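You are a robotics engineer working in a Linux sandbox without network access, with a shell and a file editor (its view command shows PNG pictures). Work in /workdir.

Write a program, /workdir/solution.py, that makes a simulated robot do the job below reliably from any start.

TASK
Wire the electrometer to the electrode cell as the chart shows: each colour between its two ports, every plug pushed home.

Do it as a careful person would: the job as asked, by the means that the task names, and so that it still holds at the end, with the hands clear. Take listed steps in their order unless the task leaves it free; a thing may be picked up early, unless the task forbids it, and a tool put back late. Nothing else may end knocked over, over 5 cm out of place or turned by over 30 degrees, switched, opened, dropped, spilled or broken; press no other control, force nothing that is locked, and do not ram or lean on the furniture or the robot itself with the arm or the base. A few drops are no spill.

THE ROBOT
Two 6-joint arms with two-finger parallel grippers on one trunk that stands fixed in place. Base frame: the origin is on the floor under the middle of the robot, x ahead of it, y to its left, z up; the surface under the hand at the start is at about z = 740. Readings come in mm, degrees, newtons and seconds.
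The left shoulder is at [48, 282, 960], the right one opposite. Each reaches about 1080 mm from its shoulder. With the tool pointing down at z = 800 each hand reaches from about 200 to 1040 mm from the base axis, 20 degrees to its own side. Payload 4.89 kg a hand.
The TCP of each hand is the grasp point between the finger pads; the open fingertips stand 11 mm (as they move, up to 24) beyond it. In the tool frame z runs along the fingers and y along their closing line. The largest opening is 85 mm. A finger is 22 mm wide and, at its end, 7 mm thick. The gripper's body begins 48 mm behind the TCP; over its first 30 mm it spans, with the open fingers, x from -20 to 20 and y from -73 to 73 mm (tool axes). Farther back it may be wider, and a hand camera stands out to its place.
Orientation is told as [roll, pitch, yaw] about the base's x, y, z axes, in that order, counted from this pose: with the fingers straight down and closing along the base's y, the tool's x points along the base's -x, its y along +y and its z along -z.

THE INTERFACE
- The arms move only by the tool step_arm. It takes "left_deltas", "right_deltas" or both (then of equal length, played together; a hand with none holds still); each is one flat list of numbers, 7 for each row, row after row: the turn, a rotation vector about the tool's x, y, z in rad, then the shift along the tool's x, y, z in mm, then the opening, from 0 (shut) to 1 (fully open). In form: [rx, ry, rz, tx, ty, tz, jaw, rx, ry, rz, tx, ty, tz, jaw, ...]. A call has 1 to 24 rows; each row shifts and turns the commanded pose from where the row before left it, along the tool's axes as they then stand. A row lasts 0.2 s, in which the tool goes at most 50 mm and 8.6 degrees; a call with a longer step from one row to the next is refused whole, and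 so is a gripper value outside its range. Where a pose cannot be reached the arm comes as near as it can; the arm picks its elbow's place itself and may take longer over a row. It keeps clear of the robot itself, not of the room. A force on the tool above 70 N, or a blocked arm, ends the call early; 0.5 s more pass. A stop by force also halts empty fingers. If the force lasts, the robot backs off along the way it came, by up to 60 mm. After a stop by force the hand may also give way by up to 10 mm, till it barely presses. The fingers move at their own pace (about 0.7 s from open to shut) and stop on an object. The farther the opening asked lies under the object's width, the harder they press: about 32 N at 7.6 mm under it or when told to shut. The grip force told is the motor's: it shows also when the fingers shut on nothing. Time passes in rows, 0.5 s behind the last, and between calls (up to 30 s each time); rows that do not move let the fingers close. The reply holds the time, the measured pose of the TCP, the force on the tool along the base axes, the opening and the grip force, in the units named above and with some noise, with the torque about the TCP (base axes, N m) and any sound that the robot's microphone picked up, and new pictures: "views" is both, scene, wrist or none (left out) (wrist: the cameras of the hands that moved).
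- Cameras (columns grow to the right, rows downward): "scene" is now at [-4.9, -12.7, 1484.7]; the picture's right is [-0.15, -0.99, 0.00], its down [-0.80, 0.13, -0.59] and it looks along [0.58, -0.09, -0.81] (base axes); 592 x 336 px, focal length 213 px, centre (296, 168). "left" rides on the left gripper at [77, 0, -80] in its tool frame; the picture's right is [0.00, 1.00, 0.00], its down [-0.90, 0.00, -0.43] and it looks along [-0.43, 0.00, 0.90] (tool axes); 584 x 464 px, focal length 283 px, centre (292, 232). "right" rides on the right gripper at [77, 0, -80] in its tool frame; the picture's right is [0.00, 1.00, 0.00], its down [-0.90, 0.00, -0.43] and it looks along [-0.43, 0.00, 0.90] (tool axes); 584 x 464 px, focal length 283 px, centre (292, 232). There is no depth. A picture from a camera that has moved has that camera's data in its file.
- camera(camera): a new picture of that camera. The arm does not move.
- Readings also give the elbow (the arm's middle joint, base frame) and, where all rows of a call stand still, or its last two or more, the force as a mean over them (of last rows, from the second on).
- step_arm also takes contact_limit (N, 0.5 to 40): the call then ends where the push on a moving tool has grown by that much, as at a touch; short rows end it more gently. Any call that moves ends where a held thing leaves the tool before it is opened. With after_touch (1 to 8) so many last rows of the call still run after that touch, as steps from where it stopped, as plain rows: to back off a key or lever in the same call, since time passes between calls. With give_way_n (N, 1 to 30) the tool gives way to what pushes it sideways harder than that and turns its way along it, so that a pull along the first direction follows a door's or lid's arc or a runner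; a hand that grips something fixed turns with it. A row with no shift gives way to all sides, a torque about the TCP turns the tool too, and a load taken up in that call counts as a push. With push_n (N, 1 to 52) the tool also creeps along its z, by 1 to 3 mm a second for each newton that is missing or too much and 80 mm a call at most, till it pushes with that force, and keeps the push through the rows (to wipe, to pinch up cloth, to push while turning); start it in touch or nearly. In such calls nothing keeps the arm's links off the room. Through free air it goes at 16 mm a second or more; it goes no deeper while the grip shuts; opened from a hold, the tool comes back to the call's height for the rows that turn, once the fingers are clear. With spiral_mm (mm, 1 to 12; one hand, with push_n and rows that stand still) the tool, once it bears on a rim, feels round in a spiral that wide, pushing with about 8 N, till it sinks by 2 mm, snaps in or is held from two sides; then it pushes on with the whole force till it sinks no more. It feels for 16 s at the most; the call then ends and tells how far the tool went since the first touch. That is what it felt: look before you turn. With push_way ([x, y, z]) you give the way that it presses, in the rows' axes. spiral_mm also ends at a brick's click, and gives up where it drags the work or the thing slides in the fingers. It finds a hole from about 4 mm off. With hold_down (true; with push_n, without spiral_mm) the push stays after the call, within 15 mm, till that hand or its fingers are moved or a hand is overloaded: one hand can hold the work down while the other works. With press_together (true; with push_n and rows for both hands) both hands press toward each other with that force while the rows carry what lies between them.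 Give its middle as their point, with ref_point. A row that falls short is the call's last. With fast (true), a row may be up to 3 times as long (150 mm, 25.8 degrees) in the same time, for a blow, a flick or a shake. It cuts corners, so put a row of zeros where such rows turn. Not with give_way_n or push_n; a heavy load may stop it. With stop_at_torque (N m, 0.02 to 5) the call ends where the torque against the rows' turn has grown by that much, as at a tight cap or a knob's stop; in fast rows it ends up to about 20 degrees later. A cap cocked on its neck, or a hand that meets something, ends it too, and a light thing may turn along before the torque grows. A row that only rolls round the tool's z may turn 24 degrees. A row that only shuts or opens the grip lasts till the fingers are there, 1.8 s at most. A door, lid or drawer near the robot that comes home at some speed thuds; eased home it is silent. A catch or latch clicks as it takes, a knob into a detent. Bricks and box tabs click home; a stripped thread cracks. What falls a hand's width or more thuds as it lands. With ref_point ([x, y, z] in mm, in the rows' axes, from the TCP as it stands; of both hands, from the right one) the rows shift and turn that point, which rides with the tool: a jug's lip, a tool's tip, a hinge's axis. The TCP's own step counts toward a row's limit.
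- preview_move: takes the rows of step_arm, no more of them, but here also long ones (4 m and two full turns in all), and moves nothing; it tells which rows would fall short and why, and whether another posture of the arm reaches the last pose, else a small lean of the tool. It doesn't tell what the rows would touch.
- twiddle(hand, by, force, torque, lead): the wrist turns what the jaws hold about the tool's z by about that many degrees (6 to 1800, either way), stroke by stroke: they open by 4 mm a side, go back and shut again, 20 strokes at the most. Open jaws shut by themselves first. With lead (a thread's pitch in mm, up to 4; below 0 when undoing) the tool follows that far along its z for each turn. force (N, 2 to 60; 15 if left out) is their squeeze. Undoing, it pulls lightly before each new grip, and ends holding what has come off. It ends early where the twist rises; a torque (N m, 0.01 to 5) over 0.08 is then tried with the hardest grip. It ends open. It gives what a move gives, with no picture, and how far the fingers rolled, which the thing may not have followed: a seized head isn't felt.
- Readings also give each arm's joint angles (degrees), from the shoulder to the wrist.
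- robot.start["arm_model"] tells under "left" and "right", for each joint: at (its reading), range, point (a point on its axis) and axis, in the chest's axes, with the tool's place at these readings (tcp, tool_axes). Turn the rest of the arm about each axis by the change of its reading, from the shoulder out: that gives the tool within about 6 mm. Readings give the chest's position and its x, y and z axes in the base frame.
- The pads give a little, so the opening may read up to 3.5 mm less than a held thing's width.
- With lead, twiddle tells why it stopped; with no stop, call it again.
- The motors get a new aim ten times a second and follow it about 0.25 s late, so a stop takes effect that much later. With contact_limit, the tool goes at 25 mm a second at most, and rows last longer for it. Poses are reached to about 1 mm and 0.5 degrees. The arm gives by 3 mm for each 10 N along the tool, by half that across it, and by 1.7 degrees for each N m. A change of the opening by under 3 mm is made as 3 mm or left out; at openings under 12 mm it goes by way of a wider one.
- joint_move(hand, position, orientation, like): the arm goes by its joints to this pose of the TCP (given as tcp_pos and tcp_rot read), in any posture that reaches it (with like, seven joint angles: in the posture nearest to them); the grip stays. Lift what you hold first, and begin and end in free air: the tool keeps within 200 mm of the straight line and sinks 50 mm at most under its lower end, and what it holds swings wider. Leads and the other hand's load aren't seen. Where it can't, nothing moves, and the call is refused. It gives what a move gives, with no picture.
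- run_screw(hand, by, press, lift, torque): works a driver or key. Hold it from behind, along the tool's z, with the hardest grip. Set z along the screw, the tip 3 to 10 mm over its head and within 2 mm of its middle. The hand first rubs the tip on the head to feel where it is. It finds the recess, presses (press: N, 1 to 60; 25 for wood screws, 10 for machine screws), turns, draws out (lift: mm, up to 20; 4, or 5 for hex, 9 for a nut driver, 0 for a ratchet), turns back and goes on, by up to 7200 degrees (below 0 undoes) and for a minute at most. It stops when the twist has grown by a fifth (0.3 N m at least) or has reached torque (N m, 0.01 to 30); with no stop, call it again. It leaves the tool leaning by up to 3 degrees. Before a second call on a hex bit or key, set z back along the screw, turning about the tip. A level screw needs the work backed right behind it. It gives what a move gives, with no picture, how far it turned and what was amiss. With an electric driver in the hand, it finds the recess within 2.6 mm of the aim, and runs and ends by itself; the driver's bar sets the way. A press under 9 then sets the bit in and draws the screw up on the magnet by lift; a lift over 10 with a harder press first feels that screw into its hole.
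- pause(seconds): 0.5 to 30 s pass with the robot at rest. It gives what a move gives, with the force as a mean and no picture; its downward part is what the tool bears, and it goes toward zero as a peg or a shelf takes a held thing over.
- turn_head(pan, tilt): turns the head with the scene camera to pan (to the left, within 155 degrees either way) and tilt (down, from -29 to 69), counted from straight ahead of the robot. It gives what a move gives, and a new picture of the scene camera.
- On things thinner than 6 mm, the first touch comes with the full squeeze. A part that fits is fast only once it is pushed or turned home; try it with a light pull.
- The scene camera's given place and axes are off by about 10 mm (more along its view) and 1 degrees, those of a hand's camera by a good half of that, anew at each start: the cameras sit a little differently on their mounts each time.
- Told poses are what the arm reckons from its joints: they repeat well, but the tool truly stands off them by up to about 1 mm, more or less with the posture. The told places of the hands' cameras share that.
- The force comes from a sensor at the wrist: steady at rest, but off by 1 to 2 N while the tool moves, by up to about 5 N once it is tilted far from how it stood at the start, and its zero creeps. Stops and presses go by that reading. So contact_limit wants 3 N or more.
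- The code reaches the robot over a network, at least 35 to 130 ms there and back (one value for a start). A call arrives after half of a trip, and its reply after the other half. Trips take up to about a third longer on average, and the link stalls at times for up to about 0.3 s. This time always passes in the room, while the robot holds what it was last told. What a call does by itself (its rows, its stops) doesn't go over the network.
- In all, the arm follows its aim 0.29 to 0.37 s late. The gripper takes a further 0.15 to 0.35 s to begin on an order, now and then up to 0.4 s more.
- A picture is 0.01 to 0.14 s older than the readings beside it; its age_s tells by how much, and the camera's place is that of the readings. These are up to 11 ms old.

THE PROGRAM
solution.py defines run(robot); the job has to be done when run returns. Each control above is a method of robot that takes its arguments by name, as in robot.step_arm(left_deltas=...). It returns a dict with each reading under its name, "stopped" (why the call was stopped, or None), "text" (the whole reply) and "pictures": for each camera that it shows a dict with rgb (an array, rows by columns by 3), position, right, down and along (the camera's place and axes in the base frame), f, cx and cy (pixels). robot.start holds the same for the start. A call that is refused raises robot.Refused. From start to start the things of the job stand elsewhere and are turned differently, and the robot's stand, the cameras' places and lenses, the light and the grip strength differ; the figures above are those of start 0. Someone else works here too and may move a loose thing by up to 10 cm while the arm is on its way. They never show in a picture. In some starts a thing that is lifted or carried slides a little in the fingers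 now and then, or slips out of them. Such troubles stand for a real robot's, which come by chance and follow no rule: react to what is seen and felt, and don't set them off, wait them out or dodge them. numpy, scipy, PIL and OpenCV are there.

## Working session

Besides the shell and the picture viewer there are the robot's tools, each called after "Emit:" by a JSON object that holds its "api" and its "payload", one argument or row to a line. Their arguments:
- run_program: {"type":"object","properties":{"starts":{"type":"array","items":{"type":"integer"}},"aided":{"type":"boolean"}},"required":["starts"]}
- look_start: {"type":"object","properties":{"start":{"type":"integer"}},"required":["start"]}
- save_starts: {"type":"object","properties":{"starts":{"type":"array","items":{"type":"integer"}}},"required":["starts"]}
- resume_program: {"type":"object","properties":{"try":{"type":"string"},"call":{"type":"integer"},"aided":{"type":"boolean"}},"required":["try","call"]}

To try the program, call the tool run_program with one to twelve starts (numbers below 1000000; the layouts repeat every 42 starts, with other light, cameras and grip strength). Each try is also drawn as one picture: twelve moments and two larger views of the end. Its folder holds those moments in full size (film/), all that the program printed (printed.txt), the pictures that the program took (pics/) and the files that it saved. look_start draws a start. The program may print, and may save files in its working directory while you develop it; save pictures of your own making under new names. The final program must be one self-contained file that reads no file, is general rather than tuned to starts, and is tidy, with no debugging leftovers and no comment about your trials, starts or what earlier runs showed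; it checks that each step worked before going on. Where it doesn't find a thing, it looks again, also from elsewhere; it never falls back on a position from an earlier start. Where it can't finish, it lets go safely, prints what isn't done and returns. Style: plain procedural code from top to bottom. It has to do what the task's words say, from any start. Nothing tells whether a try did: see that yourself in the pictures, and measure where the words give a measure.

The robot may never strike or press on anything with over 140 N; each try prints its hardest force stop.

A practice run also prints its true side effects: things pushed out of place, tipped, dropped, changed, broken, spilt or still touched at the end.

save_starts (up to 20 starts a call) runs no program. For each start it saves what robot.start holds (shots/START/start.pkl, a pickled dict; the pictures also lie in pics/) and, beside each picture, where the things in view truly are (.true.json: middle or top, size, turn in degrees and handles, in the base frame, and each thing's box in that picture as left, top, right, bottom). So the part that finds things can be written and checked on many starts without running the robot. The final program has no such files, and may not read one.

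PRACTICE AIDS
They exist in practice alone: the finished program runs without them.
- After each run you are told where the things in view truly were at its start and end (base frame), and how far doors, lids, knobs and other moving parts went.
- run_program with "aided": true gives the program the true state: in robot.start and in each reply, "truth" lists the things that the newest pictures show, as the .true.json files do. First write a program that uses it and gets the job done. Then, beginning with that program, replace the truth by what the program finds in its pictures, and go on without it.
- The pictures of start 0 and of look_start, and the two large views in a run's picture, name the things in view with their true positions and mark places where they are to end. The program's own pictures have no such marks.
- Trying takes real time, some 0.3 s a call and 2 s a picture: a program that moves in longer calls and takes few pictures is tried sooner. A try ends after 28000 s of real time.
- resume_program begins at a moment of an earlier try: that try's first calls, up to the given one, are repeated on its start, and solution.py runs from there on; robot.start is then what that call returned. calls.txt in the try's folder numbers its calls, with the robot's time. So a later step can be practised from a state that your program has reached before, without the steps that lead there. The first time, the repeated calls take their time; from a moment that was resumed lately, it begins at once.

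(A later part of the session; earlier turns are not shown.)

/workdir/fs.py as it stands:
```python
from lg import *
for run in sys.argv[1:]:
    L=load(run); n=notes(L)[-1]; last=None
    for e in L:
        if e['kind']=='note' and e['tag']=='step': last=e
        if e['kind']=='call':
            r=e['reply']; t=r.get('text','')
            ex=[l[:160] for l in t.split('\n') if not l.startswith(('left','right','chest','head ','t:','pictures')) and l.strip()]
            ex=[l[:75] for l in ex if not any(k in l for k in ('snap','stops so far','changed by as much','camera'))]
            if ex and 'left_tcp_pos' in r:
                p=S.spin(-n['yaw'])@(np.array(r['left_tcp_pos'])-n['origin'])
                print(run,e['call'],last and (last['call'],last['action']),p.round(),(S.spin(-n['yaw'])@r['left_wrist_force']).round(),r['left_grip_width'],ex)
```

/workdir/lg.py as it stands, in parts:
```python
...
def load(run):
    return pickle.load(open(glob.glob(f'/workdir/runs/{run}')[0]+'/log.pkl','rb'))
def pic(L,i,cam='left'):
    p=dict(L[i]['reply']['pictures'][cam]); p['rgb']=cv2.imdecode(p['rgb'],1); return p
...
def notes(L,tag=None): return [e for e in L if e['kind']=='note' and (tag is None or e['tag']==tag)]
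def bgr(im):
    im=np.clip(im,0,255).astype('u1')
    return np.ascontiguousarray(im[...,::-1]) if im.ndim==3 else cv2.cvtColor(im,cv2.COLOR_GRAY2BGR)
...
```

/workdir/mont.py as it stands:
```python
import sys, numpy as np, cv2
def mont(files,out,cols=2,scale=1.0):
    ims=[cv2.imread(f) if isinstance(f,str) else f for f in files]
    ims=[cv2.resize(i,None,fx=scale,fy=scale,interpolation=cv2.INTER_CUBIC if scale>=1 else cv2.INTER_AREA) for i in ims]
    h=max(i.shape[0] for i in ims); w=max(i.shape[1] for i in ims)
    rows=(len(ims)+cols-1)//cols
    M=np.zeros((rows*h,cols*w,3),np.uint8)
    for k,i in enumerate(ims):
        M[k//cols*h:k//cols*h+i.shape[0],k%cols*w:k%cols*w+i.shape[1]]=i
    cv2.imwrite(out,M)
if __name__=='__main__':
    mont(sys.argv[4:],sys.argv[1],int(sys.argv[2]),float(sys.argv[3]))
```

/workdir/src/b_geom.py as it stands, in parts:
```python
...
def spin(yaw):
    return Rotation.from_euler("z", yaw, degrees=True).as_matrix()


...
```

```bash
cd /workdir; cat t33.py; python3 t33.py $(ls runs | grep ^027); python3 fs.py $(ls runs | grep ^027) | cut -c1-220 | head -40; grep -n "port=3" runs/027_start78/notes.txt | cut -c1-200
```

```text
from lg import *
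for run in sys.argv[1:]:
    L=load(run); n=notes(L,'cal')[0]
    last={}
    for e in L:
        for t in (e.get('reply') or {}).get('truth') or []:
            if 'plug' in t['name']:
                p=S.spin(-n['yaw'])@(np.array(t['centre'])-n['origin'])
                k=int(np.argmin(abs(S.PORT_Y-p[1])))
                if abs(S.PORT_Y[k]-p[1])<4 and abs(p[2]-38.5)<4 and p[0]>-35: last[k]=(t['name'][0],p[0],e.get('call'))
    end=L[-1].get('call')
    print(run,' '.join('%s%.1f%s'%(last[k][0],last[k][1],'' if end-last[k][2]<6 else '(@%d)'%last[k][2]) if k in last else '--' for k in range(10)))
027_start30 g-13.9 r-13.9 b-13.9 w-13.9 y-13.9 b-13.9 g-14.0 y-14.0 r-14.0 w-14.0
027_start31 g-11.8 r-11.8 b-11.9 w-12.0 y-12.1 b-12.3 g-12.4 y-12.4 r-12.5 w-12.6
027_start32 g-13.6 r-12.9 b-13.6 w-12.9 y-13.6 b-13.7 g-13.7 y-13.7 r-13.7 w-13.7
027_start34 g-11.6 r-11.0 b-11.0 w-11.8 y-11.2 b-12.1 g-12.2 y-12.2 r-12.3 w-11.7
027_start39 g-13.3 r-13.4 b-13.4 w-13.4 y-13.4 b-12.8 g-13.5 y-13.6 r-13.6 w-13.6
027_start43 g-13.9 r-13.9 b-14.0 w-14.0 y-14.0 b-14.1 g-14.8 y-14.1 r-14.1 w-13.5
027_start72 g-13.6 r-13.5 b-13.5 w-13.4 y-13.4 b-13.3 g-13.2 y-13.2 r-13.1 w-13.1
027_start74 g-13.0 r-13.7 b-12.9 w-12.8 y-12.8 b-12.7 g-12.6 y-12.6 r-12.5 w-12.5
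027_start77 g-12.5 r-12.5 b-12.5 w-12.5 y-12.5 b-12.4 g-12.4 y-12.4 r-12.4 w-12.4
027_start78 g-13.3 r-13.3 b-13.3 w-16.2 y-13.2 b-13.1 g-13.1 y-13.1 r-13.0 w-13.0
027_start80 g-14.7 r-14.0 b-13.9 w-13.2 y-13.9 b-13.9 g-13.8 y-13.8 r-13.1 w-13.1
027_start83 g-12.4 r-12.4 b-12.4 w-12.4 y-12.4 b-12.3 g-11.6 y-12.3 r-12.3 w-12.3
027_start32 123 (114, 'lift_lead') [-51. 221.  55.] [ 2.  1. -0.] 12.8 ['heard: pop']
027_start34 207 (185, 'move_plug') [ -59. -175.  249.] [-1. -0. -1.] 21.6 ['heard: thud']
027_start80 261 (239, 'move_plug') [ -59. -175.  251.] [-0. -1. -0.] 21.6 ['heard: thud']
027_start83 367 (363, 'push_again') [-49.  49.  56.] [-0.  0. -0.] 12.7 ['heard: pop']
8:14 t58 gap port=3 gap=-18.72 aside=0.15 score=0.00 turn=0.51
28:27 t113 gap port=3 gap=-15.34 aside=-0.23 score=-0.00 turn=2.14
47:39 t184 gap port=3 gap=-17.21 aside=-0.50 score=-0.00 turn=1.98
63:47 t244 gap port=3 gap=-14.64 aside=-0.27 score=-0.00 turn=2.06
83:60 t310 gap port=3 gap=-17.46 aside=0.16 score=0.01 turn=0.53
102:73 t384 gap port=3 gap=-15.13 aside=-0.09 score=0.00 turn=1.19
118:81 t447 gap port=3 gap=-15.33 aside=-0.06 score=-0.00 turn=1.36
138:94 t514 gap port=3 gap=-14.85 aside=-0.26 score=-0.00 turn=2.59
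158:107 t576 gap port=3 gap=-18.51 aside=-0.12 score=-0.00 turn=1.23
178:120 t656 gap port=3 gap=4.50 aside=0.00 score=0.00 turn=0.00
195:129 t732 gap port=3 gap=-21.32 aside=5.05 score=0.01 turn=4.38
210:137 t769 gap port=3 gap=-21.30 aside=3.24 score=0.01 turn=4.08
225:144 t833 gap port=3 gap=-21.53 aside=3.25 score=0.02 turn=2.75
245:157 t901 gap port=3 gap=-18.28 aside=-7.48 score=0.03 turn=5.47
260:164 t963 gap port=3 gap=-16.68 aside=-7.83 score=0.11 turn=8.24
270:170 t1005 inhand port=3 colour=white
280:177 t1036 gap port=3 gap=2.29 aside=0.12 score=1.00 turn=-0.03
281:178 t1050 gap port=3 gap=3.06 aside=-0.39 score=1.00 turn=-0.24
296:186 t1088 gap port=3 gap=2.22 aside=0.17 score=1.00 turn=-0.05
297:187 t1102 gap port=3 gap=3.64 aside=-0.27 score=1.00 turn=-0.10
312:195 t1141 gap port=3 gap=2.04 aside=-0.02 score=1.00 turn=-0.05
313:196 t1154 gap port=3 gap=2.96 aside=-0.42 score=1.00 turn=0.15
321:204 t1180 inhand port=3 colour=white
330:210 t1210 gap port=3 gap=2.16 aside=-0.05 score=1.00 turn=0.15
331:211 t1223 gap port=3 gap=3.18 aside=-0.22 score=1.00 turn=-0.71
347:220 t1275 gap port=3 gap=2.02 aside=0.15 score=1.00 turn=0.39
348:221 t1288 gap port=3 gap=3.09 aside=-0.35 score=1.00 turn=-0.60
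364:230 t1340 gap port=3 gap=2.31 aside=0.22 score=1.00 turn=-0.36
365:231 t1347 gap port=3 gap=3.77 aside=-0.34 score=1.00 turn=-0.27
380:239 t1386 gap port=3 gap=2.13 aside=0.04 score=1.00 turn=-0.42
381:240 t1399 gap port=3 gap=3.92 aside=-0.27 score=1.00 turn=0.56
389:248 t1425 inhand port=3 colour=white
398:254 t1455 gap port=3 gap=2.03 aside=-0.32 score=1.00 turn=-0.38
399:255 t1468 gap port=3 gap=2.59 aside=-0.44 score=1.00 turn=-0.37
414:263 t1507 gap port=3 gap=2.25 aside=0.12 score=1.00 turn=-0.39
415:264 t1520 gap port=3 gap=3.04 aside=-0.34 score=1.00 turn=-0.56
430:272 t1558 gap port=3 gap=2.14 aside=-0.15 score=1.00 turn=-0.15
431:273 t1572 gap port=3 gap=3.62 aside=-0.31 score=1.00 turn=0.03
439:281 t1597 inhand port=3 colour=white
448:287 t1627 gap port=3 gap=2.06 aside=-0.27 score=1.00 turn=-0.11
449:288 t1641 gap port=3 gap=2.99 aside=-0.55 score=1.00 turn=-0.29
464:296 t1679 gap port=3 gap=2.44 aside=0.19 score=1.00 turn=-0.17
465:297 t1692 gap port=3 gap=2.97 aside=-0.36 score=1.00 turn=-0.06
480:305 t1731 gap port=3 gap=2.56 aside=0.37 score=1.00 turn=0.25
481:306 t1744 gap port=3 gap=4.01 aside=-0.30 score=1.00 turn=0.53
489:314 t1770 inhand port=3 colour=white
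498:320 t1800 gap port=3 gap=2.69 aside=0.13 score=1.00 turn=-0.29
499:321 t1814 gap port=3 gap=3.69 aside=-0.28 score=1.00 turn=-0.25
513:328 t1851 gap port=3 gap=2.51 aside=-0.05 score=1.00 turn=-0.23
514:329 t1865 gap port=3 gap=2.59 aside=-0.50 score=1.00 turn=-0.09
529:337 t1904 gap port=3 gap=1.93 aside=0.08 score=1.00 turn=-0.22
530:338 t1917 gap port=3 gap=3.01 aside=-0.32 score=1.00 turn=0.29
538:346 t1943 inhand port=3 colour=white
549:354 t1989 gap port=3 gap=1.94 aside=-0.06 score=1.00 turn=-0.62
550:355 t1992 gap port=3 gap=3.01 aside=-0.31 score=1.00 turn=-0.67
564:362 t2048 gap port=3 gap=2.37 aside=-0.16 score=1.00 turn=-0.27
565:363 t2051 gap port=3 gap=3.19 aside=-0.74 score=1.00 turn=0.01
581:372 t2104 gap port=3 gap=2.38 aside=-0.07 score=1.00 turn=0.17
582:373 t2107 gap port=3 gap=3.15 aside=-0.33 score=1.00 turn=-0.42
595:379 t2148 gap port=3 gap=2.77 aside=0.19 score=1.00 turn=-0.66
596:380 t2162 gap port=3 gap=3.72 aside=-1.12 score=1.00 turn=0.29
610:387 t2199 gap port=3 gap=2.63 aside=0.17 score=1.00 turn=-0.40
611:388 t2213 gap port=3 gap=2.57 aside=-0.47 score=1.00 turn=-0.29
619:396 t2239 inhand port=3 colour=white
629:403 t2270 gap port=3 gap=2.25 aside=-0.29 score=1.00 turn=-0.19
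630:404 t2283 gap port=3 gap=2.95 aside=-0.69 score=1.00 turn=-0.08
645:412 t2321 gap port=3 gap=2.17 aside=0.08 score=1.00 turn=-0.77
646:413 t2334 gap port=3 gap=2.99 aside=-0.48 score=1.00 turn=-0.44
661:421 t2373 gap port=3 gap=2.24 aside=-0.18 score=1.00 turn=-0.14
681:436 t2451 gap port=3 gap=2.37 aside=-0.09 score=1.00 turn=0.70
```

```bash
cd /workdir && grep -v " gap port\| survey" runs/027_start78/notes.txt | awk '$1>=160' | cut -c1-170 | head -120
```

```text
160 t924 lay spot=[-130.0, -180.0, 6.5] turn=24.51
164 t963 step action=move_plug cost=23.10 what=(white@[-131, -158]/28 grip(c1 t8 r0) 3)
165 t984 hover colour=white was=([-131.2, -157.9, 6.5] 28.31) now=([-128.4, -157.8, 6.5] 30.29) score=0.65
165 t984 grip pose=[-135.8, -162.1, 25.1, 30.3, 8.0, 0.0] cost=0.86 cover=4.71
170 t1005 inhand port=3 colour=white
171 t1007 press force=[-1.4, 3.9, 0.4] pose=[-36.4, 91.8, 57.1, 0.0, 8.0, 0.0]
172 t1008 press force=[-5.8, 2.8, 0.7] pose=[-32.9, 91.8, 57.1, 0.0, 8.0, 0.0]
173 t1009 push gap=0.74 force=[-16.7, 3.6, 2.9] heard=()
174 t1010 push gap=0.14 force=[-23.4, 3.4, 3.2] heard=()
178 t1050 step action=push_again cost=-50 what=(3)
182 t1062 push gap=2.18 force=[-19.1, 2.5, 4.0] heard=()
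183 t1062 push gap=0.38 force=[-24.1, 1.9, 3.0] heard=()
187 t1102 step action=push_again cost=-20 what=(3)
191 t1114 push gap=2.28 force=[-19.9, 2.3, 2.8] heard=()
192 t1115 push gap=0.38 force=[-22.2, 2.3, 2.9] heard=()
196 t1154 step action=push_again cost=10 what=(3)
204 t1180 inhand port=3 colour=white
205 t1182 press force=[-4.3, 2.3, 0.6] pose=[-31.4, 91.8, 56.5, 0.0, 8.0, 0.0]
206 t1183 press force=[-3.9, 3.0, 1.5] pose=[-27.9, 91.8, 56.5, 0.0, 8.0, 0.0]
207 t1184 push gap=2.03 force=[-21.8, 2.7, 4.4] heard=()
212 t1232 step action=push_again cost=-50 what=(3)
216 t1248 push gap=2.38 force=[-20.2, 2.9, 3.1] heard=()
217 t1249 push gap=0.38 force=[-23.9, 3.1, 2.0] heard=()
222 t1297 step action=push_again cost=-50 what=(6)
226 t1313 push gap=1.41 force=[-17.3, 6.0, 5.8] heard=()
227 t1314 push gap=0.61 force=[-24.9, 5.6, 6.7] heard=()
231 t1347 step action=push_again cost=-20 what=(3)
235 t1359 push gap=2.68 force=[-20.9, 3.1, 3.3] heard=()
236 t1360 push gap=1.18 force=[-25.0, 3.4, 3.5] heard=()
240 t1399 step action=push_again cost=10 what=(3)
248 t1425 inhand port=3 colour=white
249 t1427 press force=[-4.3, 2.9, 0.3] pose=[-32.1, 91.8, 56.3, 0.0, 8.0, 0.0]
250 t1428 press force=[-3.3, 2.3, -0.6] pose=[-28.6, 91.8, 56.3, 0.0, 8.0, 0.0]
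251 t1429 push gap=2.92 force=[-22.3, 1.8, 3.7] heard=()
255 t1468 step action=push_again cost=-50 what=(3)
259 t1480 push gap=1.78 force=[-19.1, 3.1, 5.0] heard=()
260 t1481 push gap=0.48 force=[-24.0, 3.5, 3.3] heard=()
264 t1520 step action=push_again cost=-20 what=(3)
268 t1531 push gap=2.48 force=[-20.1, 3.4, 2.7] heard=()
269 t1532 push gap=0.28 force=[-21.7, 2.9, 2.7] heard=()
273 t1572 step action=push_again cost=10 what=(3)
281 t1597 inhand port=3 colour=white
282 t1599 press force=[-5.3, 3.0, 1.3] pose=[-31.3, 91.8, 56.4, -0.0, 8.0, 0.0]
283 t1600 press force=[-3.9, 4.0, -0.1] pose=[-27.8, 91.8, 56.4, -0.0, 8.0, 0.0]
284 t1601 push gap=2.65 force=[-21.8, 3.1, 4.7] heard=()
288 t1641 step action=push_again cost=-50 what=(3)
292 t1652 push gap=1.78 force=[-19.9, 1.9, 3.3] heard=()
293 t1653 push gap=0.08 force=[-24.0, 1.2, 2.8] heard=()
297 t1692 step action=push_again cost=-20 what=(3)
301 t1704 push gap=2.08 force=[-20.3, 3.0, 3.4] heard=()
302 t1705 push gap=0.38 force=[-23.5, 2.4, 2.6] heard=()
306 t1744 step action=push_again cost=10 what=(3)
314 t1770 inhand port=3 colour=white
315 t1772 press force=[-4.4, 1.4, -0.6] pose=[-31.5, 91.8, 56.2, 0.0, 8.0, 0.0]
316 t1773 press force=[-3.7, 1.9, -0.1] pose=[-28.0, 91.8, 56.2, 0.0, 8.0, 0.0]
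317 t1774 push gap=2.95 force=[-21.8, 1.0, 2.9] heard=()
321 t1814 step action=push_again cost=-50 what=(3)
325 t1825 push gap=2.38 force=[-21.2, 2.2, 3.8] heard=()
329 t1865 step action=push_again cost=-20 what=(3)
333 t1877 push gap=1.18 force=[-18.1, 1.3, 2.9] heard=()
334 t1878 push gap=0.08 force=[-23.5, 3.2, 3.3] heard=()
338 t1917 step action=push_again cost=10 what=(3)
346 t1943 inhand port=3 colour=white
347 t1945 press force=[-3.0, 2.7, 0.6] pose=[-32.1, 91.8, 56.2, -0.0, 8.0, 0.0]
348 t1946 press force=[-3.2, 3.0, -0.7] pose=[-28.6, 91.8, 56.2, -0.0, 8.0, 0.0]
349 t1947 push gap=2.72 force=[-20.1, 2.4, 5.0] heard=()
350 t1948 push gap=0.72 force=[-24.2, 2.3, 3.2] heard=()
355 t1992 step action=push_again cost=-50 what=(2)
363 t2051 step action=push_again cost=-50 what=(3)
367 t2062 push gap=2.58 force=[-19.5, 2.0, 3.4] heard=()
368 t2063 push gap=0.88 force=[-24.7, 1.1, 2.5] heard=()
373 t2107 step action=push_again cost=-20 what=(2)
380 t2162 step action=push_again cost=-20 what=(3)
384 t2174 push gap=1.98 force=[-22.0, 1.7, 2.8] heard=()
388 t2213 step action=push_again cost=10 what=(3)
396 t2239 inhand port=3 colour=white
397 t2240 press force=[-3.8, 3.0, -0.5] pose=[-31.8, 91.8, 56.1, -0.0, 8.0, 0.0]
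398 t2241 press force=[-3.0, 3.3, -1.2] pose=[-28.3, 91.8, 56.1, -0.0, 8.0, 0.0]
399 t2243 push gap=2.18 force=[-20.8, 3.0, 3.4] heard=()
400 t2244 push gap=0.68 force=[-24.2, 2.4, 2.7] heard=()
404 t2283 step action=push_again cost=-50 what=(3)
408 t2294 push gap=2.28 force=[-19.0, 3.2, 3.9] heard=()
409 t2295 push gap=0.58 force=[-23.3, 2.6, 3.0] heard=(heard: snap)
413 t2334 step action=push_again cost=-20 what=(3)
417 t2346 push gap=2.18 force=[-20.7, 2.9, 3.0] heard=()
418 t2347 push gap=0.28 force=[-23.7, 2.9, 1.6] heard=()
421 t2373 step action=move_plug cost=25.10 what=(yellow@[-146, 195]/-156 grip(c1 t8 r0) 7)
423 t2396 hover colour=yellow was=([-146.4, 195.0, 6.5] -155.70) now=([-147.4, 196.2, 6.5] -155.57) score=0.98
423 t2396 grip pose=[-139.6, 199.7, 25.1, 204.4, 8.0, 0.0] cost=0.86 cover=4.71
429 t2421 inhand port=7 colour=yellow
430 t2423 press force=[-3.8, 2.2, 0.0] pose=[-36.7, -134.8, 56.7, 0.0, 8.0, 0.0]
431 t2424 press force=[-3.3, 2.1, 1.0] pose=[-33.2, -134.8, 56.7, 0.0, 8.0, 0.0]
432 t2425 push gap=1.00 force=[-13.5, 3.2, 1.4] heard=(heard: snap)
433 t2426 push gap=0.40 force=[-22.3, 5.7, 3.5] heard=(heard: snap)
```

```bash
cd /workdir && cat calls.py; cat lg.py; cat steps.py
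```

```text
from lg import *
L=load(sys.argv[1]); a,b=int(sys.argv[2]),int(sys.argv[3])
n=notes(L)[-1]
for e in L:
    if e['kind']=='note' and a<=e['call']<=b: print('   NOTE',e['tag'])
    if e['kind']=='call' and a<=e['call']<=b:
        r=e['reply']
        if 'left_tcp_pos' not in r: print(e['call'],e['name']); continue
        p=S.spin(-n['yaw'])@(np.array(r['left_tcp_pos'])-n['origin']); ro=r['left_tcp_rot']
        print(e['call'],r['t'],p.round(1),'y%.1f t%.1f r%.1f'%(S.wrap(ro[2]-n['yaw']),-ro[1],ro[0]),'F',(S.spin(-n['yaw'])@r['left_wrist_force']).round(1),'w',r['left_grip_width'],('J',r['left_joint angles']) if len(sys.argv)>4 else '',[l[:60] for l in r["text"].split("\n") if not l.startswith(("stops so",'left','right','chest','head ','t:','pictures'))] or '')
import pickle, cv2, glob, numpy as np, importlib, sys
from types import SimpleNamespace as NS
from mont import mont
import solution as S
def load(run):
    return pickle.load(open(glob.glob(f'/workdir/runs/{run}')[0]+'/log.pkl','rb'))
def pic(L,i,cam='left'):
    p=dict(L[i]['reply']['pictures'][cam]); p['rgb']=cv2.imdecode(p['rgb'],1); return p
def state(n): return NS(origin=n['origin'],yaw=n['yaw'],mount=n['mount'],ports=n['ports'],hand='left')
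def view(L,n,i=None):
    i=n['pic'] if i is None else i
    s=state(n); v=S.make_view(s,pic(L,i),n['mount'])
    while 'left_tcp_pos' not in L[i].get('reply',{}): i-=1
    s.reply=L[i]['reply']; v.hidden=S.finger_mask(s,v); return v
def notes(L,tag=None): return [e for e in L if e['kind']=='note' and (tag is None or e['tag']==tag)]
def bgr(im):
    im=np.clip(im,0,255).astype('u1')
    return np.ascontiguousarray(im[...,::-1]) if im.ndim==3 else cv2.cvtColor(im,cv2.COLOR_GRAY2BGR)
def truths(L,n):
    T={}
    for e in L:
        if e is n: break
        for t in (e.get('reply') or {}).get('truth') or []:
            if 'plug' in t['name']: T[(t['name'].split()[0],tuple(t['centre']))]=S.spin(-n['yaw'])@(np.array(t['centre'])-n['origin'])
    return [(k[0],v) for k,v in T.items()]
from lg import *
L=load(sys.argv[1]); lo,hi=(int(sys.argv[2]),int(sys.argv[3])) if len(sys.argv)>3 else (0,9999)
ims=[]; sv=[]; st=1.6
def panel(sv,n):
    o={}
    for m in sv[-2:]:
        v=view(L,m); o[v.eye[1]>0]=S.flatten(v,v.rgb,[30,430,6.5],-st*S.Y,-st*S.X,(520,185))
    k=int(430/st); im=bgr(np.hstack([o.get(True,o.get(False))[:,:k],o.get(False,o.get(True))[:,k:]]))
    P=lambda p:(int((430-p[1])/st),int((30-p[0])/st))
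    if n:
        for c,p,yaw,sc in n['loose']: cv2.circle(im,P(p),3,(255,0,255),1); cv2.circle(im,P(p+24*S.heading(yaw)),1,(255,0,255),-1)
        cv2.putText(im,'%d %s %s'%(n['call'],n['action'],n['what'][:52]),(2,180),0,.36,(0,0,0),3);cv2.putText(im,'%d %s %s'%(n['call'],n['action'],n['what'][:52]),(2,180),0,.36,(255,255,255),1)
    return im
for n in notes(L):
    if n['tag']=='survey': sv.append(n)
    if n['tag']=='step' and n['action']!='push_again' and lo<=n['call']<=hi: ims.append(panel(sv,n))
if hi==9999: ims.append(panel(sv,None))
mont(ims,'v/a.png',3,1)
```

```bash
cd /workdir && python3 - <<'EOF'
from lg import *
L=load('027_start78')
ims=[]
for c in (170,178,204,396,404,413,414,436):
    for i,e in enumerate(L):
        if e['kind']=='call' and e['call']==c and e['reply'].get('pictures'):
            im=bgr(pic(L,i)['rgb']); im=cv2.rotate(im,cv2.ROTATE_180)
            im=cv2.resize(im[60:360,142:442],None,fx=1.35,fy=1.35,interpolation=cv2.INTER_CUBIC)
            cv2.putText(im,str(c),(4,20),0,0.6,(255,0,255),2); ims.append(im)
mont(ims,'v/a.png',4,1)
n=notes(L,'cal')[0]
for e in L:
    if e['kind']=='call' and 168<=e['call']:
        for t in e['reply'].get('truth') or []:
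            if 'white plug' in t['name']:
                p=S.spin(-n['yaw'])@(np.array(t['centre'])-n['origin'])
                if abs(p[1]-92)<10 and e['call']>385: print(e['call'],p.round(1),{k:v for k,v in t.items() if k not in('centre','name','box')})
EOF
python3 calls.py 027_start78 396 419
```

```text
386 [-16.2  92.8  38.4] {'size': [13.0, 13.0, 62.0], 'yaw': -95.0, 'tilt': 89, 'foot_top_z': [771.0, 786.0]}
387 [-16.2  92.8  38.4] {'size': [13.0, 13.0, 62.0], 'yaw': -95.0, 'tilt': 89, 'foot_top_z': [771.0, 786.0]}
388 [-16.2  92.8  38.4] {'size': [13.0, 13.0, 62.0], 'yaw': -95.0, 'tilt': 89, 'foot_top_z': [771.0, 786.0]}
389 [-16.2  92.8  38.4] {'size': [13.0, 13.0, 62.0], 'yaw': -95.0, 'tilt': 89, 'foot_top_z': [771.0, 786.0]}
390 [-16.2  92.8  38.4] {'size': [13.0, 13.0, 62.0], 'yaw': -94.0, 'tilt': 89, 'foot_top_z': [771.0, 786.0]}
391 [-16.2  92.8  38.4] {'size': [13.0, 13.0, 62.0], 'yaw': -94.0, 'tilt': 89, 'foot_top_z': [771.0, 786.0]}
392 [-41.2  91.8  38.4] {'size': [13.0, 13.0, 62.0], 'yaw': -94.0, 'tilt': 89, 'foot_top_z': [771.0, 786.0]}
393 [-117.2   92.8   80.4] {'size': [13.0, 13.0, 62.0], 'yaw': -95.0, 'tilt': 89, 'foot_top_z': [812.0, 828.0]}
394 [-40.2  90.8  38.4] {'size': [13.0, 13.0, 62.0], 'yaw': -96.0, 'tilt': 89, 'foot_top_z': [770.0, 786.0]}
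395 [-40.2  90.8  38.4] {'size': [13.0, 13.0, 62.0], 'yaw': -96.0, 'tilt': 89, 'foot_top_z': [770.0, 786.0]}
396 [-40.2  90.8  38.4] {'size': [13.0, 13.0, 62.0], 'yaw': -96.0, 'tilt': 89, 'foot_top_z': [770.0, 786.0]}
397 [-26.2  92.8  38.4] {'size': [13.0, 13.0, 62.0], 'yaw': -95.0, 'tilt': 89, 'foot_top_z': [771.0, 786.0]}
398 [-22.2  92.8  38.4] {'size': [13.0, 13.0, 62.0], 'yaw': -95.0, 'tilt': 89, 'foot_top_z': [771.0, 786.0]}
399 [-16.2  92.8  39.4] {'size': [13.0, 13.0, 62.0], 'yaw': -98.0, 'tilt': 89, 'foot_top_z': [770.0, 787.0]}
400 [-15.2  92.8  38.4] {'size': [13.0, 13.0, 62.0], 'yaw': -92.0, 'tilt': 90, 'foot_top_z': [771.0, 786.0]}
401 [-16.2  92.8  38.4] {'size': [13.0, 13.0, 62.0], 'yaw': -94.0, 'tilt': 89, 'foot_top_z': [771.0, 786.0]}
402 [-16.2  92.8  38.4] {'size': [13.0, 13.0, 62.0], 'yaw': -94.0, 'tilt': 89, 'foot_top_z': [771.0, 786.0]}
403 [-16.2  92.8  38.4] {'size': [13.0, 13.0, 62.0], 'yaw': -94.0, 'tilt': 89, 'foot_top_z': [771.0, 786.0]}
404 [-16.2  92.8  38.4] {'size': [13.0, 13.0, 62.0], 'yaw': -94.0, 'tilt': 89, 'foot_top_z': [771.0, 786.0]}
405 [-16.2  92.8  38.4] {'size': [13.0, 13.0, 62.0], 'yaw': -94.0, 'tilt': 89, 'foot_top_z': [771.0, 786.0]}
406 [-16.2  92.8  38.4] {'size': [13.0, 13.0, 62.0], 'yaw': -94.0, 'tilt': 89, 'foot_top_z': [771.0, 786.0]}
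407 [-16.2  92.8  38.4] {'size': [13.0, 13.0, 62.0], 'yaw': -94.0, 'tilt': 89, 'foot_top_z': [771.0, 786.0]}
408 [-16.2  92.8  38.4] {'size': [13.0, 13.0, 62.0], 'yaw': -91.0, 'tilt': 90, 'foot_top_z': [771.0, 786.0]}
409 [-15.2  92.8  38.4] {'size': [13.0, 13.0, 62.0], 'yaw': -89.0, 'tilt': 90, 'foot_top_z': [770.0, 785.0]}
410 [-16.2  92.8  38.4] {'size': [13.0, 13.0, 62.0], 'yaw': -94.0, 'tilt': 89, 'foot_top_z': [771.0, 786.0]}
411 [-16.2  92.8  38.4] {'size': [13.0, 13.0, 62.0], 'yaw': -93.0, 'tilt': 89, 'foot_top_z': [771.0, 786.0]}
412 [-16.2  92.8  38.4] {'size': [13.0, 13.0, 62.0], 'yaw': -93.0, 'tilt': 89, 'foot_top_z': [771.0, 786.0]}
413 [-16.2  92.8  38.4] {'size': [13.0, 13.0, 62.0], 'yaw': -93.0, 'tilt': 89, 'foot_top_z': [771.0, 786.0]}
414 [-16.2  92.8  38.4] {'size': [13.0, 13.0, 62.0], 'yaw': -93.0, 'tilt': 89, 'foot_top_z': [771.0, 786.0]}
415 [-16.2  92.8  38.4] {'size': [13.0, 13.0, 62.0], 'yaw': -93.0, 'tilt': 89, 'foot_top_z': [771.0, 786.0]}
416 [-16.2  91.8  38.4] {'size': [13.0, 13.0, 62.0], 'yaw': -93.0, 'tilt': 89, 'foot_top_z': [770.0, 786.0]}
417 [-15.2  92.8  38.4] {'size': [13.0, 13.0, 62.0], 'yaw': -91.0, 'tilt': 90, 'foot_top_z': [770.0, 786.0]}
418 [-15.2  92.8  38.4] {'size': [13.0, 13.0, 62.0], 'yaw': -87.0, 'tilt': 90, 'foot_top_z': [770.0, 786.0]}
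419 [-16.2  92.8  38.4] {'size': [13.0, 13.0, 62.0], 'yaw': -94.0, 'tilt': 89, 'foot_top_z': [770.0, 786.0]}
420 [-16.2  92.8  38.4] {'size': [13.0, 13.0, 62.0], 'yaw': -94.0, 'tilt': 89, 'foot_top_z': [770.0, 786.0]}
421 [-16.2  92.8  38.4] {'size': [13.0, 13.0, 62.0], 'yaw': -94.0, 'tilt': 89, 'foot_top_z': [770.0, 786.0]}
422 [-16.2  92.8  38.4] {'size': [13.0, 13.0, 62.0], 'yaw': -94.0, 'tilt': 89, 'foot_top_z': [770.0, 786.0]}
423 [-16.2  92.8  38.4] {'size': [13.0, 13.0, 62.0], 'yaw': -94.0, 'tilt': 89, 'foot_top_z': [770.0, 786.0]}
424 [-16.2  92.8  38.4] {'size': [13.0, 13.0, 62.0], 'yaw': -94.0, 'tilt': 89, 'foot_top_z': [770.0, 786.0]}
425 [-16.2  92.8  38.4] {'size': [13.0, 13.0, 62.0], 'yaw': -94.0, 'tilt': 89, 'foot_top_z': [770.0, 786.0]}
426 [-16.2  92.8  38.4] {'size': [13.0, 13.0, 62.0], 'yaw': -94.0, 'tilt': 89, 'foot_top_z': [770.0, 786.0]}
427 [-16.2  92.8  38.4] {'size': [13.0, 13.0, 62.0], 'yaw': -94.0, 'tilt': 89, 'foot_top_z': [770.0, 786.0]}
428 [-16.2  92.8  38.4] {'size': [13.0, 13.0, 62.0], 'yaw': -94.0, 'tilt': 89, 'foot_top_z': [770.0, 786.0]}
429 [-16.2  92.8  38.4] {'size': [13.0, 13.0, 62.0], 'yaw': -94.0, 'tilt': 89, 'foot_top_z': [770.0, 786.0]}
430 [-16.2  92.8  38.4] {'size': [13.0, 13.0, 62.0], 'yaw': -94.0, 'tilt': 89, 'foot_top_z': [770.0, 786.0]}
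431 [-16.2  92.8  38.4] {'size': [13.0, 13.0, 62.0], 'yaw': -94.0, 'tilt': 89, 'foot_top_z': [770.0, 786.0]}
432 [-16.2  92.8  38.4] {'size': [13.0, 13.0, 62.0], 'yaw': -94.0, 'tilt': 89, 'foot_top_z': [770.0, 786.0]}
433 [-16.2  92.8  38.4] {'size': [13.0, 13.0, 62.0], 'yaw': -94.0, 'tilt': 89, 'foot_top_z': [770.0, 786.0]}
434 [-16.2  92.8  38.4] {'size': [13.0, 13.0, 62.0], 'yaw': -94.0, 'tilt': 89, 'foot_top_z': [770.0, 786.0]}
435 [-16.2  92.8  38.4] {'size': [13.0, 13.0, 62.0], 'yaw': -94.0, 'tilt': 89, 'foot_top_z': [770.0, 786.0]}
436 [-16.2  92.8  38.4] {'size': [13.0, 13.0, 62.0], 'yaw': -94.0, 'tilt': 89, 'foot_top_z': [770.0, 786.0]}
437 [-16.2  92.8  38.4] {'size': [13.0, 13.0, 62.0], 'yaw': -94.0, 'tilt': 89, 'foot_top_z': [770.0, 786.0]}
396 camera
   NOTE inhand
397 2240.3 [-32.5  92.7  56.3] y-0.1 t8.0 r0.3 F [-3.4  3.6 -0.5] w 12.8  
   NOTE press
398 2241.4 [-28.8  92.8  56.1] y-0.1 t8.1 r0.3 F [-2.6  3.9 -1.2] w 12.8  
   NOTE press
399 2242.7 [-22.   92.8  56.3] y-0.2 t7.3 r0.2 F [-20.4   3.6   3.4] w 12.8  
   NOTE push
400 2243.6 [-20.5  92.9  55.8] y-0.2 t6.9 r0.2 F [-23.8   3.    2.7] w 12.8  
   NOTE push
401 2245.1 [-20.5  92.7  55.7] y-0.2 t8.1 r0.3 F [0.8 0.7 0. ] w 20.8  
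402 2254.7 [-58.1 175.  250.6] y-0.2 t-9.8 r0.1 F [ 0.5 -0.1 -0.9] w 20.8  
   NOTE survey
403 2269.7 [ -59.1 -175.1  248.9] y-0.2 t-10.0 r0.2 F [ 0.7  0.6 -0.5] w 20.8  
   NOTE survey
   NOTE gap
   NOTE gap
   NOTE gap
   NOTE gap
404 2282.9 [  4.5  91.2 150.4] y-0.2 t0.1 r0.2 F [ 0.2 -0.1 -0.4] w 20.8  
   NOTE gap
   NOTE gap
   NOTE gap
   NOTE gap
   NOTE gap
   NOTE gap
   NOTE gap
   NOTE step
405 2288.7 [-33.1  91.   98.1] y-0.2 t8.3 r0.1 F [ 0.6  0.5 -0.1] w 20.8  
406 2291.3 [-27.7  91.5  56.4] y-0.2 t7.8 r-0.1 F [0.4 0.6 0. ] w 20.8  
407 2293.0 [-27.8  92.7  56.5] y0.0 t7.8 r0.0 F [-0.2  3.6 -0.2] w 12.8  
408 2294.1 [-26.9  92.6  55.9] y0.3 t7.3 r-0.1 F [-18.4   3.7   3.8] w 12.8  
   NOTE push
409 2295.0 [-25.2  92.8  55.7] y0.4 t7.0 r-0.1 F [-22.7   3.1   2.9] w 12.8  ['heard: snap']
   NOTE push
410 2296.5 [-25.4  92.8  55.6] y-0.1 t8.1 r0.0 F [ 0.4  0.6 -0.2] w 20.8  
411 2306.1 [-58.8 175.3 250.3] y-0.2 t-10.0 r-0.2 F [ 0.1  0.  -0.9] w 20.8  
   NOTE survey
412 2321.1 [ -57.3 -175.3  249.6] y-0.2 t-10.2 r-0.1 F [ 0.6  0.6 -0.4] w 20.8  
   NOTE survey
   NOTE gap
   NOTE gap
   NOTE gap
   NOTE gap
413 2334.3 [  4.8  91.4 150.3] y0.4 t-0.2 r-0.2 F [ 0.2  0.4 -0.3] w 20.8  
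   NOTE gap
   NOTE gap
   NOTE gap
   NOTE gap
   NOTE gap
   NOTE gap
   NOTE gap
   NOTE step
414 2340.5 [-38.1  91.5  98.3] y0.0 t8.0 r0.0 F [ 0.7  0.9 -0.1] w 20.8  
415 2343.1 [-32.8  91.8  55.6] y0.0 t8.0 r0.0 F [0.1 0.9 0.3] w 20.8  
416 2345.0 [-32.9  92.3  55.7] y0.2 t8.0 r0.1 F [-0.5  3.2  0.2] w 12.8  
417 2346.1 [-31.8  92.4  55.6] y0.3 t7.0 r0.1 F [-20.    3.8   2.9] w 12.8  
   NOTE push
418 2347.0 [-29.9  92.6  55. ] y0.3 t6.7 r0.0 F [-23.    3.8   1.5] w 12.8  
   NOTE push
419 2348.4 [-29.8  92.6  54.9] y-0.2 t8.2 r0.3 F [-0.   0.7  0.1] w 21.6  
```

View /workdir/v/a.png

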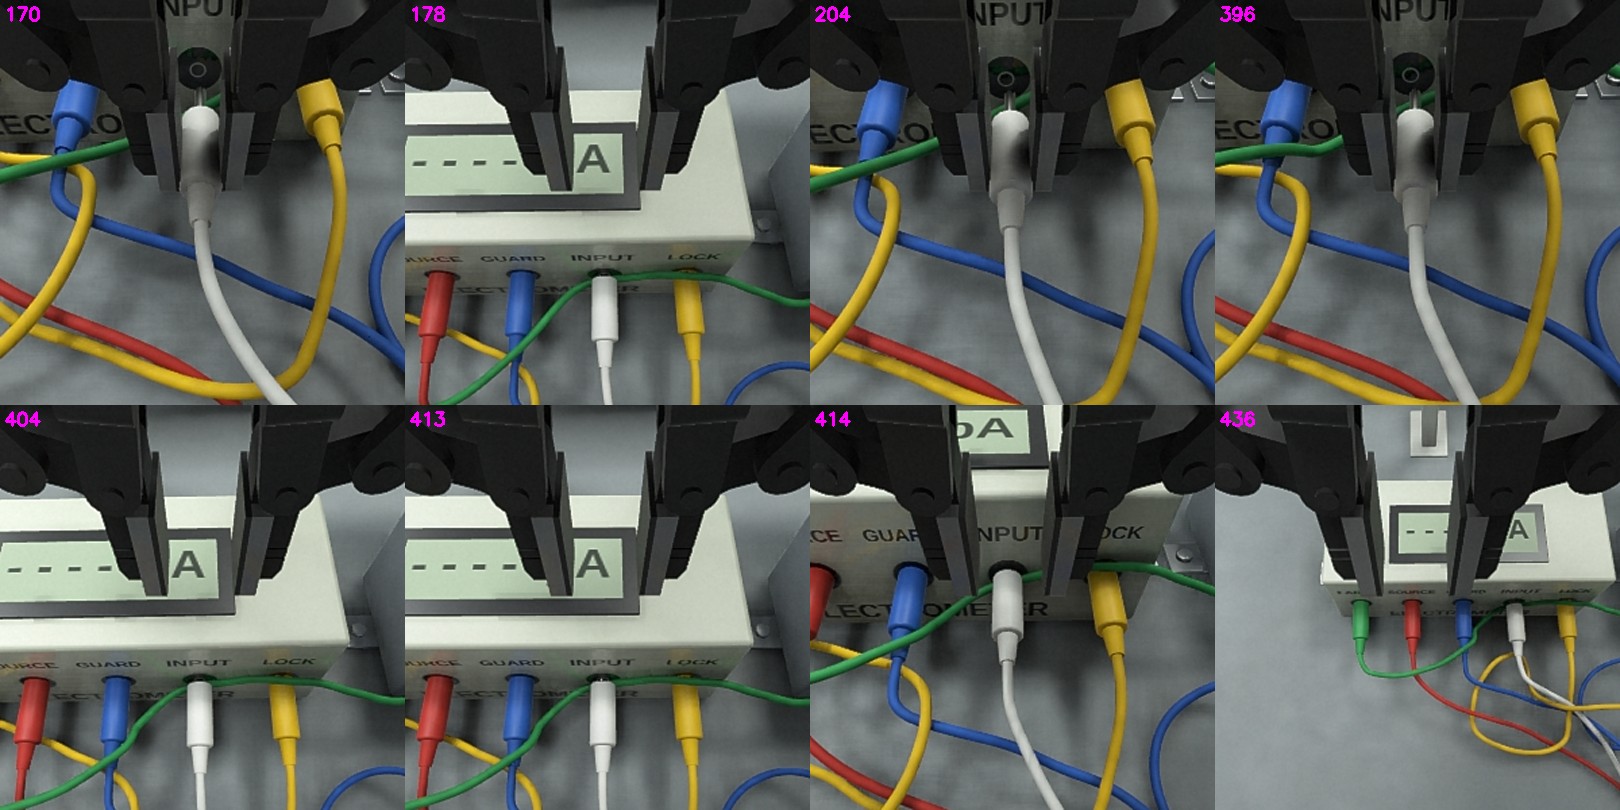

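```bash
cd /workdir && cat body2.py; python3 - <<'EOF'
from lg import *
import os
for d in sorted(glob.glob('runs/0[12]*_start*')):
    if not os.path.exists(d+'/notes.txt'): continue
    lines=open(d+'/notes.txt').read().splitlines()
    ev=[]; last=None
    for l in lines:
        w=l.split()
        if len(w)<3: continue
        if w[2]=='step': last=(w[0],w[3],w[5] if len(w)>5 else '')
        if w[2]=='inhand' and last and last[1]=='action=push_again': ev.append(last[0]+last[2][4:])
    if ev: print(d,ev)
EOF
```

```text
def run(robot):
    s=restore(robot)
    s.tried=[np.zeros(6)]
    global ROUNDS
    ROUNDS=10
    try:
        wire_up(s)
        print('done')
    except Stuck as e: print('stuck',e)
runs/018_start11 ['21=(6)', '62=(6)']
runs/019_start21 ['96=(6)']
runs/022_start53 ['230=(4)']
runs/027_start78 ['196=(3)', '240=(3)', '273=(3)', '306=(3)', '338=(3)', '388=(3)']
runs/027_start83 ['327=(4)', '363=(4)', '396=(4)', '429=(4)', '461=(4)', '495=(4)']
```

```bash
cd /workdir && grep -v " gap port\| survey" runs/027_start83/notes.txt | awk '$1>=290' | cut -c1-150 | head -90;  grep "gap port=4" runs/027_start83/notes.txt | awk '$1>=300' | cut -c1-100 | tail -40 | awk '{printf "%s:%s ",$1,$5}'; python3 - <<'EOF'
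from lg import *
L=load('027_start83')
ims=[]
cs=[n['call'] for n in notes(L,'inhand') if n['port']==4]; print(cs)
st=[n['call'] for n in notes(L,'step') if n['action']=='push_again' and n['what']=='(4)']; print(st)
for c in [cs[0],st[0],st[0]+1,cs[1],st[3],st[3]+1,cs[-1],L[-1]['call']-1]:
    for i,e in enumerate(L):
        if e['kind']=='call' and e['call']==c and e['reply'].get('pictures'):
            im=bgr(pic(L,i)['rgb']); im=cv2.rotate(im,cv2.ROTATE_180)
            im=cv2.resize(im[60:360,142:442],None,fx=1.35,fy=1.35,interpolation=cv2.INTER_CUBIC)
            cv2.putText(im,str(c),(4,20),0,0.6,(255,0,255),2); ims.append(im)
mont(ims,'v/a.png',4,1)
EOF
```

```text
290 t1824 lay spot=[-130.0, 225.0, 6.5] turn=-24.07
295 t1869 step action=move_plug cost=27.18 what=(yellow@[-131, 142]/-6 grip(c1 t8 r0) 4)
296 t1890 hover colour=yellow was=([-131.1, 142.0, 6.5] -5.67) now=([-130.2, 141.2, 6.5] -5.67) score=0.95
296 t1890 grip pose=[-138.8, 142.1, 25.1, -5.7, 8.0, 0.0] cost=0.86 cover=4.71
302 t1910 inhand port=4 colour=yellow
303 t1912 press force=[-2.3, 2.3, -0.7] pose=[-36.7, 48.9, 57.6, -0.0, 8.0, 0.0]
304 t1913 press force=[-3.3, 2.4, 0.5] pose=[-33.2, 48.9, 57.6, -0.0, 8.0, 0.0]
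305 t1914 push gap=1.39 force=[-20.6, -0.4, 2.2] heard=()
306 t1915 push gap=-0.31 force=[-23.4, 0.3, 2.8] heard=()
310 t1954 step action=push_again cost=-50 what=(4)
314 t1965 push gap=3.70 force=[-23.7, 1.5, 6.7] heard=()
318 t2004 step action=push_again cost=-20 what=(4)
322 t2015 push gap=3.02 force=[-20.2, 0.1, 1.8] heard=()
323 t2016 push gap=0.19 force=[-21.4, 1.4, 1.4] heard=()
327 t2055 step action=push_again cost=10 what=(4)
335 t2079 inhand port=4 colour=yellow
336 t2081 press force=[-3.0, 1.8, -0.8] pose=[-31.2, 48.9, 56.5, 0.0, 8.0, 0.0]
337 t2082 press force=[-2.5, 1.3, -0.3] pose=[-27.7, 48.9, 56.5, 0.0, 8.0, 0.0]
338 t2083 push gap=3.13 force=[-22.1, 0.4, 2.5] heard=()
342 t2122 step action=push_again cost=-50 what=(4)
346 t2132 push gap=2.29 force=[-19.2, 3.4, 1.8] heard=()
347 t2133 push gap=0.66 force=[-23.8, 2.6, 0.9] heard=()
352 t2177 step action=push_again cost=-20 what=(4)
356 t2187 push gap=1.25 force=[-17.7, 0.8, 2.0] heard=()
357 t2189 push gap=-0.80 force=[-20.2, 0.4, 2.3] heard=()
358 t2190 push gap=-2.71 force=[-23.8, 1.4, 1.0] heard=(heard: snap)
363 t2233 step action=push_again cost=10 what=(4)
371 t2257 inhand port=4 colour=yellow
372 t2259 press force=[-3.5, 2.6, 0.9] pose=[-31.9, 48.9, 56.3, -0.0, 8.0, 0.0]
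373 t2260 press force=[-1.8, 3.2, 0.1] pose=[-28.4, 48.9, 56.3, -0.0, 8.0, 0.0]
374 t2262 push gap=2.96 force=[-23.0, 0.8, 4.9] heard=()
379 t2305 step action=push_again cost=-50 what=(4)
383 t2316 push gap=3.00 force=[-19.1, 1.8, 2.7] heard=()
384 t2318 push gap=1.02 force=[-23.7, 1.5, 2.3] heard=()
388 t2357 step action=push_again cost=-20 what=(4)
392 t2368 push gap=2.81 force=[-21.8, 0.8, 2.4] heard=()
396 t2407 step action=push_again cost=10 what=(4)
404 t2432 inhand port=4 colour=yellow
405 t2434 press force=[-2.5, 1.1, 0.7] pose=[-32.1, 48.9, 56.1, -0.0, 8.0, 0.0]
406 t2435 press force=[-2.2, 2.1, 1.4] pose=[-28.6, 48.9, 56.1, -0.0, 8.0, 0.0]
407 t2436 push gap=2.77 force=[-23.0, -0.6, 4.1] heard=()
411 t2475 step action=push_again cost=-50 what=(4)
415 t2486 push gap=1.87 force=[-21.4, 1.4, 2.7] heard=()
419 t2525 step action=push_again cost=-20 what=(4)
423 t2535 push gap=1.25 force=[-17.7, 1.3, 2.1] heard=()
424 t2537 push gap=0.12 force=[-22.3, 1.8, 4.1] heard=()
429 t2581 step action=push_again cost=10 what=(4)
437 t2606 inhand port=4 colour=yellow
438 t2607 press force=[-3.8, 2.7, 1.9] pose=[-31.7, 48.9, 56.1, -0.0, 8.0, 0.0]
439 t2608 press force=[-1.9, 2.3, 2.2] pose=[-28.2, 48.9, 56.1, -0.0, 8.0, 0.0]
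440 t2610 push gap=2.89 force=[-22.9, 1.8, 5.5] heard=()
445 t2653 step action=push_again cost=-50 what=(4)
449 t2664 push gap=1.94 force=[-21.2, 1.7, 3.7] heard=()
453 t2703 step action=push_again cost=-20 what=(4)
457 t2715 push gap=2.95 force=[-21.3, 0.8, 2.6] heard=()
461 t2753 step action=push_again cost=10 what=(4)
469 t2778 inhand port=4 colour=yellow
470 t2780 press force=[-3.7, 1.9, 1.1] pose=[-31.9, 48.9, 56.1, -0.0, 8.0, 0.0]
471 t2781 press force=[-3.3, 3.0, 1.0] pose=[-28.4, 48.9, 56.1, -0.0, 8.0, 0.0]
472 t2782 push gap=2.36 force=[-22.3, 0.9, 2.5] heard=()
476 t2821 step action=push_again cost=-50 what=(4)
480 t2831 push gap=1.51 force=[-16.8, 0.1, 0.8] heard=()
481 t2833 push gap=1.23 force=[-27.6, -1.6, 2.2] heard=()
485 t2872 step action=push_again cost=-20 what=(4)
489 t2883 push gap=1.75 force=[-18.5, 0.6, 1.4] heard=()
490 t2884 push gap=0.12 force=[-23.3, 0.8, 3.1] heard=()
495 t2928 step action=push_again cost=10 what=(4)
503 t2952 inhand port=4 colour=yellow
504 t2954 press force=[-3.4, 0.8, -0.6] pose=[-31.3, 48.9, 56.6, 0.0, 8.0, 0.0]
505 t2955 press force=[-3.1, 1.0, -0.2] pose=[-27.8, 48.9, 56.6, 0.0, 8.0, 0.0]
506 t2957 push gap=0.60 force=[-14.9, 0.1, 2.4] heard=(heard: snap)
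507 t2958 push gap=0.39 force=[-24.0, -0.9, 4.0] heard=(heard: snap)
309:gap=3.36 310:gap=3.92 317:gap=3.40 318:gap=3.76 326:gap=3.84 327:gap=3.83 341:gap=3.18 342:gap=3.68 351:gap=3.61 352:gap=3.72 362:gap=4.30 363:gap=4.06 378:gap=3.43 379:gap=3.62 387:gap=3.86 388:gap=4.59 395:gap=3.59 396:gap=3.94 410:gap=3.40 411:gap=3.80 418:gap=3.60 419:gap=4.12 428:gap=3.64 429:gap=3.91 444:gap=3.55 445:gap=3.78 452:gap=4.44 453:gap=4.48 460:gap=3.35 461:gap=3.60 475:gap=3.50 476:gap=3.57 484:gap=3.23 485:gap=3.91 494:gap=3.47 495:gap=3.88 510:gap=0.10 [210, 302, 335, 371, 404, 437, 469, 503]
[310, 318, 327, 342, 352, 363, 379, 388, 396, 411, 419, 429, 445, 453, 461, 476, 485, 495]
```

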